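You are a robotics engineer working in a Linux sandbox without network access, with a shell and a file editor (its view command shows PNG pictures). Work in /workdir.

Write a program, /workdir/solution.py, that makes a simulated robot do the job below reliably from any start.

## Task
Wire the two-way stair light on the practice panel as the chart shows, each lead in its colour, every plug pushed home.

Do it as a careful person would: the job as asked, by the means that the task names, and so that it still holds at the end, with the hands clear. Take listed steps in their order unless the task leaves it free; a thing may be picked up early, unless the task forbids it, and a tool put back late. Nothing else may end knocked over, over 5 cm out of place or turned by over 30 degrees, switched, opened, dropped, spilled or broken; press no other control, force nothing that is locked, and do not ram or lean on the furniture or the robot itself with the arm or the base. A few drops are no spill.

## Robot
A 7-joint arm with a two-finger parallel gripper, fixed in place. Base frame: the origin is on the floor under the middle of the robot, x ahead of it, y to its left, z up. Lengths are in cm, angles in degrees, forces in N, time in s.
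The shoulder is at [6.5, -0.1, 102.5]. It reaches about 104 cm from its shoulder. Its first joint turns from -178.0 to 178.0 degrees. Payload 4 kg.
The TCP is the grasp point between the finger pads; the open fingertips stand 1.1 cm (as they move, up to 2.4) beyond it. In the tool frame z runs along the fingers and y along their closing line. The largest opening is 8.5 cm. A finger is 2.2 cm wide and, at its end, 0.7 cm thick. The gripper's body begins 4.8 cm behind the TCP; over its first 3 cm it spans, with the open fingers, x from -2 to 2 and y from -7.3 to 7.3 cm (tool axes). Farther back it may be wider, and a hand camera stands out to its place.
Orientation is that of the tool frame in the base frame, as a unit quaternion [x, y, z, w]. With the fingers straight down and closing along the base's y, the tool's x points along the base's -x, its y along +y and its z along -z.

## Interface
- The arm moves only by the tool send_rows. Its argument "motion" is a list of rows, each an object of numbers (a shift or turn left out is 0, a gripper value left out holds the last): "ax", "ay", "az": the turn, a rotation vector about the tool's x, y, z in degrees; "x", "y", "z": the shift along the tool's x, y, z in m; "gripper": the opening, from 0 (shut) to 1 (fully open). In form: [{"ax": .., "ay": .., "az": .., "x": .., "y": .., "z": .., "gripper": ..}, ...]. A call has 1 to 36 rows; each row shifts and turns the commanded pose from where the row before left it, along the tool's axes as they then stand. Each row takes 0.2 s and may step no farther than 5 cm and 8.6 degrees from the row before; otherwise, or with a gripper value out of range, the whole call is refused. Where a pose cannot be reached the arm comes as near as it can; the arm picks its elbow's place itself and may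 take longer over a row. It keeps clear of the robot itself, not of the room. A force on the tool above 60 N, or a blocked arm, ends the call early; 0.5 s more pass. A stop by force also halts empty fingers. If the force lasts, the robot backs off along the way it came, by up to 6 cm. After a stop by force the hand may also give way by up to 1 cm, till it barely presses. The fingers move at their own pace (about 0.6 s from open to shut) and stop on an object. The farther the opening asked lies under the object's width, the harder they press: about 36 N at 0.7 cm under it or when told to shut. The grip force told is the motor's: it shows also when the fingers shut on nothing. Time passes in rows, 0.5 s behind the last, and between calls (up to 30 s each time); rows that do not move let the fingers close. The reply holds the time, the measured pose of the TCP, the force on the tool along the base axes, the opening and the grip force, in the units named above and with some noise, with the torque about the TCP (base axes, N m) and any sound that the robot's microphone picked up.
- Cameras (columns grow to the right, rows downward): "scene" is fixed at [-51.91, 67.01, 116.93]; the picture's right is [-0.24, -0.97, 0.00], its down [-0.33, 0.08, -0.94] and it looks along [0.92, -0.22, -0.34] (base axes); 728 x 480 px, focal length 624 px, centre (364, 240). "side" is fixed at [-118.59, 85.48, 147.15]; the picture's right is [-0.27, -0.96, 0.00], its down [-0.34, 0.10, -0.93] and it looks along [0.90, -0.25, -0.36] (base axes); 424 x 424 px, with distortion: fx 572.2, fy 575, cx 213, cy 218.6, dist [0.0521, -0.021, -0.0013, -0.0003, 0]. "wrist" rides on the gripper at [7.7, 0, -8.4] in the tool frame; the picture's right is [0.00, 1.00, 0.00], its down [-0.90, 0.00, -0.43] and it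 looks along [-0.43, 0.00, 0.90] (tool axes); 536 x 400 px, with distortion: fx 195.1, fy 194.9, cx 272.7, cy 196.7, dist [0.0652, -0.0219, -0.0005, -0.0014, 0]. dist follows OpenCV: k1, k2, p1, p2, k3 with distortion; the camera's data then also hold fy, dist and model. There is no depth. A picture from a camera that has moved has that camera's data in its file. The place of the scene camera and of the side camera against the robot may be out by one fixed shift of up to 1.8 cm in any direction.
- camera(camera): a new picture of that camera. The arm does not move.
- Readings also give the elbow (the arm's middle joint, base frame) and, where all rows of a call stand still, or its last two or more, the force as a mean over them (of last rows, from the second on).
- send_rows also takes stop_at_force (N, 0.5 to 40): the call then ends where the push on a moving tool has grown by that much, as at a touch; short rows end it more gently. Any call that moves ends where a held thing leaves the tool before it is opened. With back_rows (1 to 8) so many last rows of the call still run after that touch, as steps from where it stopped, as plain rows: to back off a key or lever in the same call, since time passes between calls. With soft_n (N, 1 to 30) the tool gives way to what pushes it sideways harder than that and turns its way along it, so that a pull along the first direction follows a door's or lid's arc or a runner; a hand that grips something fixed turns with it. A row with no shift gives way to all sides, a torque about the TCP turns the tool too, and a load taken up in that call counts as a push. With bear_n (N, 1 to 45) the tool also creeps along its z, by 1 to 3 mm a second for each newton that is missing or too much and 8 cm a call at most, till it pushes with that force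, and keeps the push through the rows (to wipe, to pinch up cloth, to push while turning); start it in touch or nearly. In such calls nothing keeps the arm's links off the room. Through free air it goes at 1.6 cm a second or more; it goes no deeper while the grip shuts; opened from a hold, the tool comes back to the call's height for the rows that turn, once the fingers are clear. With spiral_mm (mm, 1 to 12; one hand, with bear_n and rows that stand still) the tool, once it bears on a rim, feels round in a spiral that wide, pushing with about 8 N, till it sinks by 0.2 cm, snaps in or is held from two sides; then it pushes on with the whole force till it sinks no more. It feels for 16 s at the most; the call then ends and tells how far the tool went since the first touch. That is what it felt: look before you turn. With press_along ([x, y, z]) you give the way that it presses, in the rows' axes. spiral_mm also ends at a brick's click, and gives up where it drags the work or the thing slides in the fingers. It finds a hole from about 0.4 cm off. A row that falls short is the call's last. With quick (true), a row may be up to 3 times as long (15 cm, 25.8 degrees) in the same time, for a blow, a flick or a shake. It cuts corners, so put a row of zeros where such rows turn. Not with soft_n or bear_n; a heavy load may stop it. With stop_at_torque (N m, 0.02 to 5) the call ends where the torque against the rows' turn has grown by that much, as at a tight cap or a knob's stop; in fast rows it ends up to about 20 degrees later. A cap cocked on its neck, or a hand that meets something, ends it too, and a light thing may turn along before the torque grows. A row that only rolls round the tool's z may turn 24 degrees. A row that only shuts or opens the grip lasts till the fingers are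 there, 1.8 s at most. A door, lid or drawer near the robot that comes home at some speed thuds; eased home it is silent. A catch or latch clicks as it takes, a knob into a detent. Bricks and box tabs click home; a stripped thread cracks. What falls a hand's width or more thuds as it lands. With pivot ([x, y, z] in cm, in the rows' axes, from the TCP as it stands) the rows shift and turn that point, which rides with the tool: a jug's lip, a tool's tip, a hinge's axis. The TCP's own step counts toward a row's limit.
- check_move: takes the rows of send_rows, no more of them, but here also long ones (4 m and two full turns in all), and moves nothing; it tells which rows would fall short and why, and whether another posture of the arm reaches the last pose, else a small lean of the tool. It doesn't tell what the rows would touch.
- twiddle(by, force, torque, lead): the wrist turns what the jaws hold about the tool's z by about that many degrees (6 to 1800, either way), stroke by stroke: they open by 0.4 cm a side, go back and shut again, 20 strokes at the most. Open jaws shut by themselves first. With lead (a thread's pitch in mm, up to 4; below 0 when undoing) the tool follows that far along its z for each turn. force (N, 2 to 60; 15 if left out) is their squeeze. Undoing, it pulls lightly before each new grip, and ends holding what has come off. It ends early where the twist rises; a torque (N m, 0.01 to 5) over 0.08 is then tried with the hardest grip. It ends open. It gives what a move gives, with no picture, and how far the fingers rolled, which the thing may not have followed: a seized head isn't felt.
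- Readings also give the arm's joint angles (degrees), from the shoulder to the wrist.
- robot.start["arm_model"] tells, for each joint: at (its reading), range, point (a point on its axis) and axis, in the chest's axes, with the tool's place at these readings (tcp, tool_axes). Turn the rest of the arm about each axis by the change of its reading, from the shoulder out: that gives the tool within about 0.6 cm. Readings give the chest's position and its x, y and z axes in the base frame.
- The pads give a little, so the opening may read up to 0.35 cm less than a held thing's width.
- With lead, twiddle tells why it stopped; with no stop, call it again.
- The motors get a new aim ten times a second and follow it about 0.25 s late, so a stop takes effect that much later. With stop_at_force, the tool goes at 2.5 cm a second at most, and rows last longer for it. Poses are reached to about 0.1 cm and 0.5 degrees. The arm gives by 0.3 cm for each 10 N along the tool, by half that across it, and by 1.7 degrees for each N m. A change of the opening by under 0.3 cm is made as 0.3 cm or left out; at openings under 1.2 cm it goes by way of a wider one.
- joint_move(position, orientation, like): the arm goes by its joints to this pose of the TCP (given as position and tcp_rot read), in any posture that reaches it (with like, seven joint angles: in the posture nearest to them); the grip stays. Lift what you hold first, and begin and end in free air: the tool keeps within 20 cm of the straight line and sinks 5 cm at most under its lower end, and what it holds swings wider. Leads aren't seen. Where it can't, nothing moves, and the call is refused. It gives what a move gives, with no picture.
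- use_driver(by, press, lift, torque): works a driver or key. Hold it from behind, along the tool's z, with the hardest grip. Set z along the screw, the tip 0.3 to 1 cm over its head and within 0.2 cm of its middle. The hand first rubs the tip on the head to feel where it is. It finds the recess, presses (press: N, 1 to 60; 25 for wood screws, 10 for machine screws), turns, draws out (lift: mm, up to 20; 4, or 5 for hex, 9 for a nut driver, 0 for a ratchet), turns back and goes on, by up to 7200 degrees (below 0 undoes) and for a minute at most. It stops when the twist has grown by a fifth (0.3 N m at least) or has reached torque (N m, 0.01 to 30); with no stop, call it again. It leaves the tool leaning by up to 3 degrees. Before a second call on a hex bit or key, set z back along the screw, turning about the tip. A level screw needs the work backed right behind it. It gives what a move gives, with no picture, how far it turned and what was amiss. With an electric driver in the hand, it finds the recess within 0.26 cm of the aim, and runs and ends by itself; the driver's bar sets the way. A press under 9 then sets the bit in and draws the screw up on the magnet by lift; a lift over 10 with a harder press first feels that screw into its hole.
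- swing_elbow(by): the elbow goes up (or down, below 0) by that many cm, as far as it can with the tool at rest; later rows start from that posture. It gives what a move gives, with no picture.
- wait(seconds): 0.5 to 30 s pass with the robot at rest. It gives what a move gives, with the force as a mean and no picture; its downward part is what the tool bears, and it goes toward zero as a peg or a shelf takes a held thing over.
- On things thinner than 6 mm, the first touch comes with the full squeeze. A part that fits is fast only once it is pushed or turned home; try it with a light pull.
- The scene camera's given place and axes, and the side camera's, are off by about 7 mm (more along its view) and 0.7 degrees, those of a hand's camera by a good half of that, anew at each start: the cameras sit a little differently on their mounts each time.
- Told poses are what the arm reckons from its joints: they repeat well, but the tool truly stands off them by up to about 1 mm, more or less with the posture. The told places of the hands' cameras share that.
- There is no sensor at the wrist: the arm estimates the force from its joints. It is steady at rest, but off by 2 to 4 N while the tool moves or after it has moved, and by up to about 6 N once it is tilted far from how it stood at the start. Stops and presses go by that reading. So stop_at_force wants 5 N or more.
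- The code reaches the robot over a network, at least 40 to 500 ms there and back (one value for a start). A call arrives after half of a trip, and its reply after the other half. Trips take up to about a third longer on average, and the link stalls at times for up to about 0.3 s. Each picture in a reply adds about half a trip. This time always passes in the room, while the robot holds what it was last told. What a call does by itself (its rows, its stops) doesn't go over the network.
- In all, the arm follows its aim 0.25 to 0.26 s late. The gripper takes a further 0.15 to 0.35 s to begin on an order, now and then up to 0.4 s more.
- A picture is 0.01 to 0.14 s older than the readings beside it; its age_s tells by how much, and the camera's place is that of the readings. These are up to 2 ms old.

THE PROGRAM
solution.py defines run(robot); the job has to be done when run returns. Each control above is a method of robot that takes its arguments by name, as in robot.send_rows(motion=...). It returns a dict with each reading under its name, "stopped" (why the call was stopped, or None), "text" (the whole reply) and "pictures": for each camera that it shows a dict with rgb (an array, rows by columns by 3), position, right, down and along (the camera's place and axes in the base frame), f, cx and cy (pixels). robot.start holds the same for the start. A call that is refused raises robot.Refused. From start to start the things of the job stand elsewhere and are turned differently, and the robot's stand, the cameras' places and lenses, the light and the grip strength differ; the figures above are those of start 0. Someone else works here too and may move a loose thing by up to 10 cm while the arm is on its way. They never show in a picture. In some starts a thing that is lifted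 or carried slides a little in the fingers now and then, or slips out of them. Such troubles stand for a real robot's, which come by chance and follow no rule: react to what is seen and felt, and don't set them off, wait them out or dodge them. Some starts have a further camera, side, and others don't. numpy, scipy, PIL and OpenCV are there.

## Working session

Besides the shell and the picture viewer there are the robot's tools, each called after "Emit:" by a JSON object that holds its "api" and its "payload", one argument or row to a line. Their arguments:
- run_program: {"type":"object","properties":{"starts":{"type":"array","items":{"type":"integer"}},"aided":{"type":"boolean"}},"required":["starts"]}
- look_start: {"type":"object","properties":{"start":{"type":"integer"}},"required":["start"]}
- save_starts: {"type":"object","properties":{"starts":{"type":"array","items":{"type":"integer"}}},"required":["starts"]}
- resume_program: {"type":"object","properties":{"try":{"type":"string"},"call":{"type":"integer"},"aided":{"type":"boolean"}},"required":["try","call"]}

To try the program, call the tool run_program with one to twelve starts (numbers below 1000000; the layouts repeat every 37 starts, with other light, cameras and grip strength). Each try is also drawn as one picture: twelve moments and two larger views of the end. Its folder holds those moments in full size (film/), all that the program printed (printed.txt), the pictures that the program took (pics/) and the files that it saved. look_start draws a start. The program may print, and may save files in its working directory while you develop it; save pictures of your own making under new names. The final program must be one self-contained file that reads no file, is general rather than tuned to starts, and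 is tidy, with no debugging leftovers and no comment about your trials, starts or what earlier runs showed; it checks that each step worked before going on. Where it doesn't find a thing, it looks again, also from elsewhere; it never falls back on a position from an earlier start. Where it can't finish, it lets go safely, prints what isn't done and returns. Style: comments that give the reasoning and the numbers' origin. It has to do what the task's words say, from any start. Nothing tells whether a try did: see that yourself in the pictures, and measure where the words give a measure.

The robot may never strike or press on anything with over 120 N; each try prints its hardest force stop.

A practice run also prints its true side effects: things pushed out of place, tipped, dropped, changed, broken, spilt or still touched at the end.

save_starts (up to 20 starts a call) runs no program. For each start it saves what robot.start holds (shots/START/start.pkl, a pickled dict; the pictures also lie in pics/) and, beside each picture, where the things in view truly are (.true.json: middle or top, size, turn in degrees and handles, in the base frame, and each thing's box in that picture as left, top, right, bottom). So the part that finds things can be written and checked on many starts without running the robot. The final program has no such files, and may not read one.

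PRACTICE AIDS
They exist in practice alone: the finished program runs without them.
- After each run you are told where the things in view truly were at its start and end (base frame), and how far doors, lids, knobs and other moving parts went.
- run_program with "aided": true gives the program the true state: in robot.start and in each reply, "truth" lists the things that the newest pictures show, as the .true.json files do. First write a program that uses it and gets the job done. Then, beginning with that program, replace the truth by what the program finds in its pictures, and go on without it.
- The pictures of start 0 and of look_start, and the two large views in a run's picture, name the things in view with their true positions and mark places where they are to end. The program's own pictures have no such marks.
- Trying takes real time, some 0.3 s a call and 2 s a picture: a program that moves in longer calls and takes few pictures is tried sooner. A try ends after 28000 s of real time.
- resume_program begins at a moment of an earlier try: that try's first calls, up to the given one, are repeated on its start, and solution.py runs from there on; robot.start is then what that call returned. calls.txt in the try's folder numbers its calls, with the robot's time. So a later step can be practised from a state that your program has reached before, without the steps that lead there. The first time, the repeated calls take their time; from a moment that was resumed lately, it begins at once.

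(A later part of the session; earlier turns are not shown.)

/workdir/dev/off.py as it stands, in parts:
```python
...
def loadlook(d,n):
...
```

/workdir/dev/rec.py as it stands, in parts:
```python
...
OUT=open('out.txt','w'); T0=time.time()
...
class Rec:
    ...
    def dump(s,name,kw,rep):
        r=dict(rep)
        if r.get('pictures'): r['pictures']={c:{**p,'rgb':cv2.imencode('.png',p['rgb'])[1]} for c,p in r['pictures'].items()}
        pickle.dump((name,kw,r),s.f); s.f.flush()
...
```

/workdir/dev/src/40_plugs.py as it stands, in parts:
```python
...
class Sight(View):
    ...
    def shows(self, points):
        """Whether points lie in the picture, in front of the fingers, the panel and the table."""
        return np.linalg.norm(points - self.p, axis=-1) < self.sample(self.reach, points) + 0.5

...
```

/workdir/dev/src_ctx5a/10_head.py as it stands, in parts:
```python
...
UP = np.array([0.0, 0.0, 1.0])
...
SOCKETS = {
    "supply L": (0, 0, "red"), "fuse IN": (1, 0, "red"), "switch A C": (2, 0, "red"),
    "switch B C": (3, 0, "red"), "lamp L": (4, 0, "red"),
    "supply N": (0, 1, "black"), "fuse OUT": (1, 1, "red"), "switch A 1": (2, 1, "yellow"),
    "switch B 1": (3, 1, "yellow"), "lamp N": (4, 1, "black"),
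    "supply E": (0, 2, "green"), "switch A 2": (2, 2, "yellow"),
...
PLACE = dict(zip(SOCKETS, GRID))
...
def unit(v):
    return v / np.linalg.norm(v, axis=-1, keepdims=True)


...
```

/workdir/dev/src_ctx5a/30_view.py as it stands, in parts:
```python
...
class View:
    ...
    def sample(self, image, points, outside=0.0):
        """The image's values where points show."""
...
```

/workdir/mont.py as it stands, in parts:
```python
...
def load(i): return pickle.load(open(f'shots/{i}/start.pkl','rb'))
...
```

```bash
cd /workdir/dev; cat > proud.py <<'EOF'
from off import *
import glob, os
from multiprocessing import Pool
ZS=np.arange(1.5,7,0.05); XS=np.arange(-1.4,1.41,0.05)
def one(a):
    run,n=a
    try: job,vs,L=loadlook(run,n)
    except Exception as e: return []
    out=[]
    for s in L['seated']:
        c=SOCKETS[s][2]
        for v in vs:
            d=v.p-PLACE[s]-3*UP
            if np.linalg.norm(d)>42: continue
            side=unit(np.cross(d,UP))
            pts=PLACE[s]+ZS[:,None,None]*UP+XS[:,None]*side
            if not v.shows(pts[:50:10,28]).all(): continue
            out.append((run,n,s,np.degrees(np.arcsin(unit(d)[2])),np.linalg.norm(d),v.sample(v.share[c],pts).astype(np.float16),v.sample(v.known[c],pts).astype(np.float16),v.sample(v.rgb,pts)))
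    return out
if __name__=='__main__':
    jobs=[]
    for run in sys.argv[1:]:
        jobs+=[(run,int(os.path.basename(f)[4:-4])) for f in sorted(glob.glob(f'/workdir/runs/{run}/look*.pkl'))][:26]
    with Pool(os.cpu_count()) as p: R=sum(p.map(one,jobs,4),[])
    pickle.dump(R,open('/tmp/proud.pkl','wb')); print(len(R))
EOF
time python proud.py 020_start21 019_start26 019_start4 019_start8 019_start18 019_start19 019_start23 019_start24
cat > proud2.py <<'EOF'
import pickle,numpy as np,cv2
R=pickle.load(open('/tmp/proud.pkl','rb'))
sel=[r for r in R if r[0]=='020_start21' and r[2]=='lamp L'][:8]+[r for r in R if r[0]=='020_start21' and r[2]=='switch B C'][:8]+[r for r in R if r[0]=='019_start26' and r[2]=='fuse OUT'][:16]+[r for r in R if r[0]=='019_start26' and r[2]=='supply L'][:16]
t=[]
for r in sel:
    im=np.vstack([r[7][::-1,:,::-1],np.repeat((r[5][::-1].astype(np.float32)*255).astype(np.uint8)[...,None],3,2)]).copy(); cv2.putText(im,'%d'%r[3],(2,10),0,0.4,(255,0,0),1); t.append(im)
while len(t)%16: t.append(t[0]*0)
im=np.vstack([np.hstack(t[i:i+16]) for i in range(0,len(t),16)])
cv2.imwrite('/workdir/v/a.png',cv2.resize(im,None,fx=1.4,fy=1.4))
EOF
python proud2.py
```

```text
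1784
real	1m23.313s
user	2m40.887s
sys	0m1.662s
```

View /workdir/v/a.png

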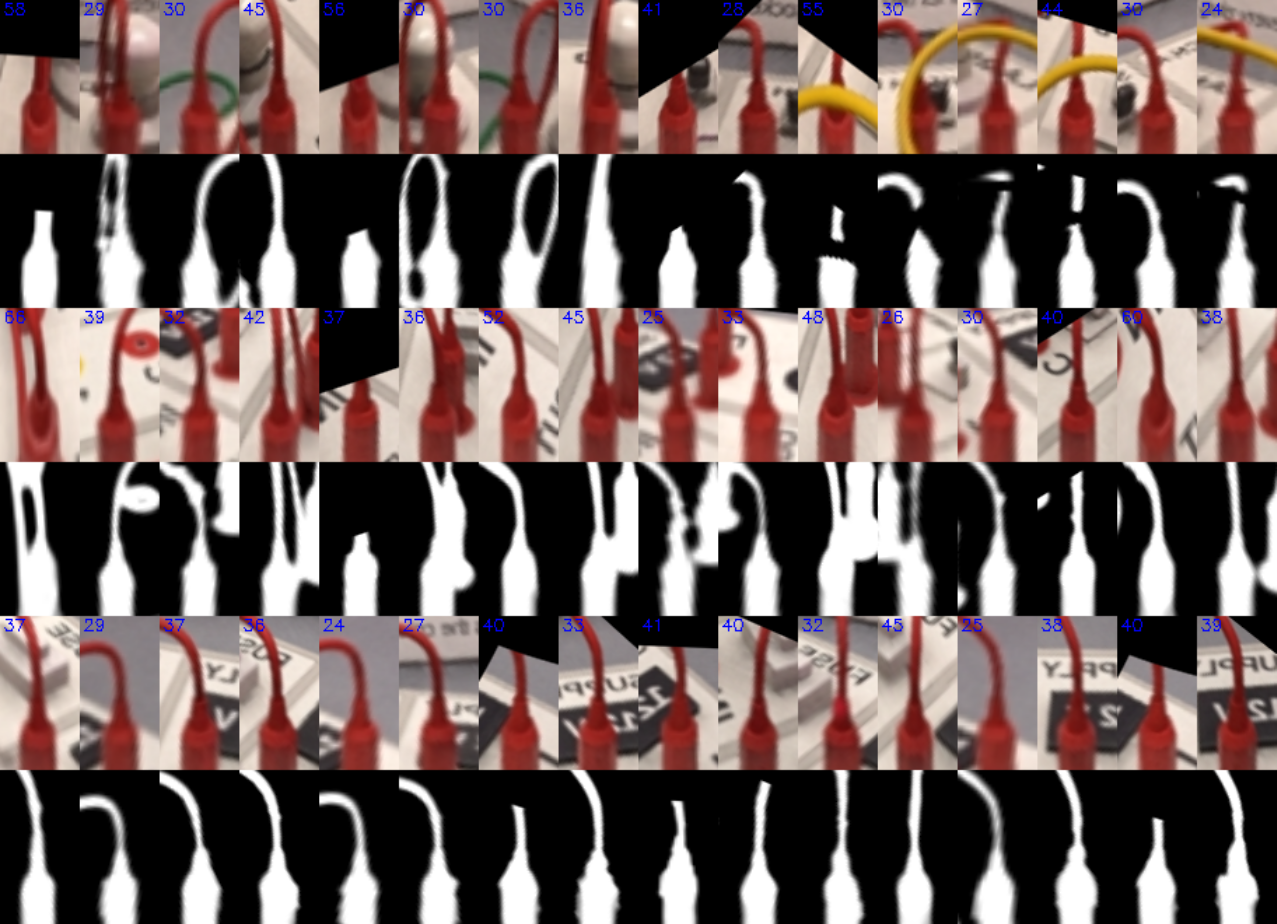

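```bash
cd /workdir/dev; cat > proud3.py <<'EOF'
import pickle,numpy as np,cv2
from collections import defaultdict
from scipy.ndimage import gaussian_filter1d as gf
np.set_printoptions(precision=2, suppress=True, linewidth=200)
R=pickle.load(open('/tmp/proud.pkl','rb'))
ZS=np.arange(1.5,7,0.05); XS=np.arange(-1.4,1.41,0.05)
rows=[]
for run,n,s,el,d,sh,kn,rgb in R:
    sh=sh.astype(np.float32); kn=kn.astype(np.float32)
    if el>56 or kn[10:55,18:39].mean()<0.97: continue
    L=np.minimum.accumulate(sh[:,28::-1],1).sum(1)*0.05; Rr=np.minimum.accumulate(sh[:,28:],1).sum(1)*0.05
    w=L+Rr
    w0=w[8:20].mean()
    if not 1.15<w0<1.75 or np.ptp(w[8:20])>0.2: continue
    i=np.argmax((w<w0-0.35)&(ZS>2.4))
    if i==0: continue
    zs=ZS[i-1]+0.05*(w[i-1]-(w0-0.35))/(w[i-1]-w[i]+1e-9)
    b=rgb[:,24:33].astype(float).max(2).mean(1); t=np.tan(np.radians(el))
    g=np.gradient(gf(b,1.0)); zz=ZS+0.7*t
    k=np.argmax(np.where((zz>2.4)&(zz<3.7),g,-99))
    rows.append((run,n,s,el,d,zs,zz[k],g[k]/b[k]))
el=np.array([r[3] for r in rows]); zs=np.array([r[5] for r in rows]); zr=np.array([r[6] for r in rows]); t=np.tan(np.radians(el))
for z in (zs,zr):
    A=np.c_[np.ones(len(t)),t]; w=np.ones(len(t))
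    for _ in range(8): f=np.linalg.lstsq(A*w[:,None],z*w,rcond=None)[0]; e=z-A@f; w=1/(1+(e/0.1)**2)
    print(len(e),f,np.percentile(e,[1,5,25,50,75,95,99])); z[:]=e
D=defaultdict(list)
for r,a,b in zip(rows,zs,zr): D[r[:3]].append((a,b))
M={k:np.median(v,0) for k,v in D.items() if len(v)>=2}
print(len(M),np.percentile(list(M.values()),[1,5,25,50,75,95,99],axis=0).T)
for k,v in D.items():
    if (k[0],k[2]) in (('020_start21','lamp L'),('019_start26','fuse OUT')) or (k in M and M[k].min()>0.1): print(k,np.array(v).T.tolist() and np.array(v).T.round(2).tolist())
EOF
python proud3.py
```

```text
931 [3.09 0.23] [-0.25 -0.13 -0.05  0.01  0.08  0.29  0.77]
931 [ 2.84 -0.01] [-0.2  -0.1  -0.04  0.    0.06  0.3   0.8 ]
292 [[-0.17 -0.09 -0.04  0.01  0.06  0.19  0.36]
 [-0.12 -0.07 -0.03  0.    0.05  0.19  0.43]]
('020_start21', 103, 'lamp L') [[0.73, -0.04, 0.09], [0.06, 0.02, 0.12]]
('020_start21', 124, 'lamp L') [[0.34, 0.28, 0.78], [0.28, 0.22, 0.28]]
('020_start21', 292, 'lamp L') [[0.39, 0.18], [0.28, 0.2]]
('020_start21', 318, 'lamp L') [[0.36], [0.28]]
('020_start21', 369, 'lamp L') [[0.54], [0.33]]
('020_start21', 383, 'lamp L') [[0.23, 0.48, 0.22], [0.27, 0.31, 0.28]]
('020_start21', 413, 'lamp L') [[0.58], [0.33]]
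('020_start21', 461, 'lamp L') [[0.29], [0.3]]
('019_start26', 292, 'fuse OUT') [[-0.02, 0.21], [0.09, 0.21]]
('019_start26', 324, 'fuse OUT') [[0.43], [0.41]]
('019_start26', 361, 'fuse OUT') [[0.36, 0.26], [0.34, 0.24]]
('019_start26', 398, 'fuse OUT') [[0.27, 0.33], [0.33, 0.31]]
('019_start26', 428, 'fuse OUT') [[0.34, 0.3, 0.29], [0.33, 0.24, 0.3]]
('019_start26', 603, 'fuse OUT') [[0.36], [0.47]]
('019_start26', 603, 'lamp N') [[0.11, 0.09], [0.4, 0.86]]
('019_start4', 516, 'switch B 1') [[0.95, 0.17], [0.16, 0.08]]
('019_start8', 262, 'switch B C') [[0.23, 0.04], [0.18, 0.03]]
('019_start8', 262, 'switch A C') [[0.11, 0.15], [0.18, 0.06]]
('019_start23', 176, 'supply L') [[0.15, 0.07], [0.12, 0.09]]
('019_start23', 296, 'supply L') [[0.52, 0.1], [0.12, 0.16]]
('019_start23', 391, 'supply L') [[0.17, 0.14, 0.34], [0.17, 0.13, 0.15]]
('019_start24', 141, 'fuse IN') [[0.22, 0.31, 0.04, 0.21], [0.16, 0.07, 0.1, 0.16]]
('019_start24', 420, 'fuse IN') [[0.15, 1.01, 0.12], [0.15, 0.15, 0.13]]
('019_start24', 503, 'fuse IN') [[0.05, 0.21], [0.14, 0.14]]
```

```bash
cd /workdir; cat > dev/snapf.py <<'EOF'
import re,glob,sys
for f in sorted(sum([glob.glob(f'/workdir/runs/{r}_start*/out.txt') for r in sys.argv[1:]],[])):
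    out=[];cur=None;sock=None
    for l in open(f):
        if not l.startswith('@'): continue
        if ' plan ' in l: sock=re.search(r'-> (.*?) \[',l).group(1).replace('switch ','').replace('supply','s').replace('lamp','l').replace('fuse','f').replace(' ',''); cur=[]; done=False
        if ' pushed ' in l and not done:
            m=re.search(r'pushed \[(.*?)\] (\S+)',l); F=[float(x) for x in m.group(1).split()]
            cur.append((F[2],float(m.group(2))))
            if 'snap' in l:
                done=True; out.append('%s:%d%s'%(sock,len(cur),'(%.0f,%.2f>%.2f)'%(cur[-2][0],cur[-2][1],cur[-1][1]) if len(cur)>4 else ''))
    print(f.split('/')[3][2:],' '.join(out))
EOF
python dev/snapf.py 019 020
```

```text
9_start16 fIN:2 sL:4 BC:3 lL:3 fOUT:2 AC:2 B1:2 A1:2 A2:2 B2:3 sN:4 lN:4 lE:3 sE:3
9_start17 fIN:2 sL:4 BC:3 lL:2 fOUT:6(36,1.50>1.57) fOUT:4 AC:3 B1:4 A1:2 A2:5(32,1.07>1.98) B2:3 sN:2 lN:2 lE:2 sE:2
9_start18 sL:3 fIN:2 lL:2 BC:2 fOUT:3 AC:3 B1:3 A1:3 B2:3 A2:3 sN:2 lN:2 lE:3 sE:2
9_start19 sL:4 fIN:5(32,1.02>1.73) BC:4 lL:3 fOUT:3 AC:3 B1:2 A1:4 A2:2 B2:5(33,1.02>1.60) sN:3 lN:3 lE:3 sE:3
9_start21 fIN:3 sL:3 BC:3 BC:4 BC:3 BC:4 BC:4 BC:4 BC:3 BC:7(32,2.18>2.69) BC:4 BC:3 BC:2 fOUT:3 AC:3 A1:3 B1:2 A2:2 B2:5(30,1.55>1.66) B2:3 sN:3 lN:5(26,0.95>1.54) lE:3 sE:4
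9_start22 fIN:3 sL:2 BC:4 lL:4 fOUT:4 AC:6(37,1.00>1.85) B1:4 B1:2 A1:3 A2:2 B2:5(28,1.22>1.61) sN:3 sN:4 lN:1 lE:2 sE:2
9_start23 fIN:3 sL:2 BC:4 lL:5(30,1.25>1.69) fOUT:3 AC:2 B1:4 A1:3 A2:2 B2:2 sN:4 lN:2 lE:2 sE:2
9_start24 fIN:3 sL:1 BC:3 lL:2 fOUT:3 AC:4 A1:2 B1:4 B2:3 A2:4 sN:4 lN:2 lE:2 sE:2
9_start25 fIN:4 sL:2 lL:4 BC:4 fOUT:3 AC:2 A1:2 B1:4 A2:3 B2:4 sN:4 lN:4 lE:2 sE:4
9_start26 sL:2 fIN:3 BC:3 lL:3 fOUT:3 AC:4 B1:4 A1:5(34,1.02>1.57) A2:2 B2:3 sN:2 lN:3 lE:3 sE:2
9_start4 fIN:4 sL:4 lL:5(32,0.89>1.54) BC:5(30,0.75>1.86) fOUT:2 AC:3 A1:2 B1:5(34,0.65>1.98) B2:4 A2:4 sN:3 lN:4 lE:2 sE:3
9_start8 fIN:3 sL:2 BC:3 lL:3 fOUT:3 AC:3 B1:4 A1:3 A2:3 B2:3 sN:5(29,1.26>1.80) lN:3 lE:3 sE:4
0_start13 lL:4 BC:2 B1:2 A1:4 A2:2 B2:2
0_start21 lL:6(36,1.47>2.03) BC:4 A1:3 B1:3 A2:2 B2:1
0_start22 BC:3 lL:4 A1:2 B1:2 B2:5(32,1.00>1.49)
0_start6 BC:3 lL:2 B1:2 A1:2 B2:6(32,1.60>1.88) B2:4 A2:4
0_start9 BC:2 lL:3 A1:2 B1:4 A1:4 A2:2 B2:2
```

```bash
cd /workdir/dev; cat > proud4.py <<'EOF'
import pickle,numpy as np,cv2
from collections import defaultdict
from scipy.ndimage import gaussian_filter1d as gf
np.set_printoptions(precision=2, suppress=True, linewidth=200)
R=pickle.load(open('/tmp/proud.pkl','rb'))
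ZS=np.arange(1.5,7,0.05); XS=np.arange(-1.4,1.41,0.05)
col=lambda s:'black' if s.endswith(' N') else 'green' if s.endswith(' E') else 'yellow' if s[-1] in '12' else 'red'
rows=[]
for run,n,s,el,d,sh,kn,rgb in R:
    t=np.tan(np.radians(el)); zz=ZS+0.7*t; win=(zz>2.45)&(zz<3.5)
    if el>52: continue
    if (sh*kn)[win][:,24:33].min()<0.6: continue
    b=rgb[:,24:33].astype(float).max(2).mean(1)
    g=np.gradient(gf(b,1.0))/b
    k=np.argmax(np.where(win,g,-99))
    rows.append((run,n,s,el,d,zz[k]-2.84,g[k]))
for c in ('red','yellow','green','black'):
    for lo,hi in ((-1,.01),(.01,.02),(.02,.04),(.04,9)):
        e=[r[5] for r in rows if col(r[2])==c and lo<r[6]<=hi and (r[0],r[2]) not in (('020_start21','lamp L'),('019_start26','fuse OUT'))]
        if e: print(c,lo,len(e),np.percentile(e,[1,5,25,50,75,95,99]))
D=defaultdict(list)
for r in rows:
    if r[6]>0.015: D[r[:3]].append(r[5])
print(sum(len(v)>=2 for v in D.values()),len(D))
for k,v in D.items():
    if (k[0],k[2]) in (('020_start21','lamp L'),('019_start26','fuse OUT')) or (len(v)>1 and np.median(v)>0.17): print(k,np.array(v))
EOF
python proud4.py
```

```text
red -1 4 [-0.07 -0.07 -0.04 -0.01  0.17  0.53  0.6 ]
red 0.01 43 [-0.12 -0.11 -0.05 -0.01  0.09  0.16  0.2 ]
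red 0.02 460 [-0.16 -0.11 -0.05 -0.01  0.04  0.12  0.17]
red 0.04 308 [-0.21 -0.13 -0.07 -0.03  0.01  0.07  0.13]
yellow -1 2 [-0.12 -0.11 -0.08 -0.04 -0.01  0.02  0.03]
yellow 0.01 18 [-0.33 -0.2  -0.06  0.    0.09  0.24  0.25]
yellow 0.02 122 [-0.26 -0.13 -0.06 -0.02  0.03  0.11  0.17]
yellow 0.04 182 [-0.13 -0.12 -0.05 -0.01  0.03  0.08  0.2 ]
green -1 1 [-0.13 -0.13 -0.13 -0.13 -0.13 -0.13 -0.13]
green 0.01 2 [0.02 0.02 0.04 0.06 0.08 0.1  0.1 ]
green 0.02 12 [-0.08 -0.08 -0.03  0.    0.08  0.12  0.12]
green 0.04 21 [-0.12 -0.1  -0.06 -0.04 -0.01  0.01  0.11]
black -1 32 [-0.38 -0.32 -0.09  0.05  0.21  0.64  0.64]
black 0.01 9 [-0.01  0.02  0.13  0.29  0.31  0.55  0.62]
black 0.02 10 [-0.1  -0.09 -0.04  0.41  0.42  0.53  0.6 ]
black 0.04 13 [0.07 0.21 0.38 0.39 0.51 0.65 0.65]
412 574
('020_start21', 103, 'lamp L') [ 0.05 -0.04  0.11]
('020_start21', 124, 'lamp L') [0.28 0.22 0.27]
('020_start21', 292, 'lamp L') [0.22 0.27 0.19]
('020_start21', 318, 'lamp L') [0.29 0.28]
('020_start21', 369, 'lamp L') [0.32]
('020_start21', 383, 'lamp L') [0.26 0.3  0.27]
('020_start21', 413, 'lamp L') [0.32]
('020_start21', 436, 'lamp L') [0.28]
('020_start21', 461, 'lamp L') [0.28 0.24]
('019_start26', 292, 'fuse OUT') [ 0.08  0.21 -0.05]
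('019_start26', 324, 'fuse OUT') [0.41]
('019_start26', 361, 'fuse OUT') [0.32 0.19 0.23]
('019_start26', 398, 'fuse OUT') [0.36 0.1  0.33 0.25]
('019_start26', 428, 'fuse OUT') [0.32 0.24 0.29]
('019_start26', 467, 'fuse OUT') [0.45]
('019_start26', 517, 'fuse OUT') [0.35]
('019_start26', 603, 'fuse OUT') [0.34]
('019_start4', 454, 'supply N') [ 0.41 -0.03]
('019_start4', 486, 'lamp N') [0.39 0.42]
('019_start4', 548, 'switch A 1') [0.56 0.26]
('019_start4', 548, 'switch B 2') [0.17 0.23]
('019_start19', 515, 'lamp N') [0.52 0.47]
('019_start19', 541, 'lamp N') [0.51 0.45]
('019_start23', 426, 'supply L') [0.18 0.2 ]
('019_start23', 636, 'lamp N') [0.41 0.64]
('019_start24', 447, 'lamp N') [0.65 0.31]
('019_start24', 473, 'lamp N') [0.3  0.61]/workdir/dev/proud4.py:14: RuntimeWarning: divide by zero encountered in divide
  g=np.gradient(gf(b,1.0))/b
/workdir/dev/proud4.py:14: RuntimeWarning: invalid value encountered in divide
  g=np.gradient(gf(b,1.0))/b
```

```bash
cd /workdir; for r in 020_start22 020_start21 019_start22 019_start21 019_start8; do grep "^@" runs/$r/out.txt | tail -1 | cut -c1-30; done; awk 'length>100{print FILENAME": "FNR": "length}' dev/src/*.py | wc -l; cat dev/ed.py; which flake8 pyflakes black pycodestyle
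```

```text
@1473 5636s trouble no yellow 
@765 1624s pushed [0.57 0.57 6
@1529 2935s inspected 14
@1329 2727s inspected 13
@502 1071s inspected 14
21
class Ed:
    def __init__(s,f): s.f='/workdir/dev/src/'+f; s.s=open(s.f).read()
    def __enter__(s): return s
    def __exit__(s,t,*a):
        if t is None: open(s.f,'w').write(s.s)
    def rep(s,a,b):
        assert s.s.count(a)==1,(s.s.count(a),a); s.s=s.s.replace(a,b)
    def span(s,a,b,new):
        assert s.s.count(a)==1,(s.s.count(a),a); i=s.s.index(a); j=s.s.index(b,i+1) if b else len(s.s); s.s=s.s[:i]+new+s.s[j:]which: no flake8 in (/usr/local/sbin:/usr/local/bin:/usr/sbin:/usr/bin:/sbin:/bin)
which: no pyflakes in (/usr/local/sbin:/usr/local/bin:/usr/sbin:/usr/bin:/sbin:/bin)
which: no black in (/usr/local/sbin:/usr/local/bin:/usr/sbin:/usr/bin:/sbin:/bin)
which: no pycodestyle in (/usr/local/sbin:/usr/local/bin:/usr/sbin:/usr/bin:/sbin:/bin)
```

```bash
cd /workdir/dev; cp -r src src_ctx6a; awk 'length>100{print FILENAME": "FNR": "$0}' src/*.py
```

```text
src/20_arm.py: 114:         """Poses, a row apart, that take the point `pivot` of the tool straight through waypoints."""
src/30_view.py: 11:         self.told = Pose(np.array(picture["position"], float), Rotation.from_matrix(axes).as_matrix())
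src/30_view.py: 197:     return np.min(np.linalg.norm(points[..., None, :] - FITTINGS[:, :3], axis=-1) - FITTINGS[:, 3], -1)
src/40_plugs.py: 38:         plain = np.concatenate([image[on_table & clear], image[on_top & clear] / [1.75, 1.75, 1.63]])
src/40_plugs.py: 52:             self.share[colour] = np.clip((value / (value + grey) - 0.15) / 0.65, 0, 1, dtype=np.float32)
src/40_plugs.py: 56:         fringe = cv2.dilate(np.maximum(strength["yellow"], strength["green"] + 0.2), np.ones((5, 5)))
src/40_plugs.py: 76:         leads = {c: cv2.dilate(((self.share[c] > 0.5) & ~discs[c]).astype(np.uint8), np.ones((3, 3)))
src/40_plugs.py: 156:             near = sight.pixel_rays @ unit(place - sight.p).astype(np.float32) > np.cos(5 / distance)
src/40_plugs.py: 210:         return plug(least_squares(misses, np.ones(5), diff_step=0.01, max_nfev=rounds, xtol=2e-3).x - 1)
src/50_plan.py: 52:     axis = axis * np.cos(np.radians(grasp.skew)) + np.cross(normal, axis) * np.sin(np.radians(grasp.skew))
src/50_plan.py: 119:         gaps = np.minimum(solid_distance(corners), surroundings_distance(self.chart, corners)).min(2)
src/50_plan.py: 124:         points = poses.p[:, None] + np.einsum("nij,kj->nki", poses.R, along_plug(held, [-2, -0.5, 1, 2.2]))
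src/50_plan.py: 125:         things = np.linalg.norm(points[:, :, None] - self.things[:, :3], axis=-1) - self.things[:, 3]
src/50_plan.py: 136:         boxes = np.concatenate([[[(-1.1, -reach, -3), (1.1, reach, FINGER_END)]], hand_boxes(opening)[2:-1]])
src/50_plan.py: 188:         poses = stacked([holding(held, PLACE[socket] - (TIP - FRONT) * UP, orient([h, 0, grasp.angle]))
src/50_plan.py: 214:         return strain + 0.02 * len(route) + self.room.crowding(poses, HELD, 0, grasp.plug).mean() / 2
src/50_plan.py: 256:                     yield [lifted, at(tip, max(z, tip[2]), lifted.R), at(front, z + 2, orient([90, 0, 10])),
src/50_plan.py: 298:                                   self.ways_to_socket(grasp, socket, heading, landing)), key=lambda w: w[0])
src/50_plan.py: 373:         """Plans, best first, to take a plug by its cord and move it, as it lies, to a free place."""
src/60_job.py: 17:         self.cords = {}                                       # cells of each colour in the last look
src/70_wire.py: 279:                 sights, plugs = self.survey(lead.colour, place, 5 * ((lead.attempts + count) % 3 - 1))
```

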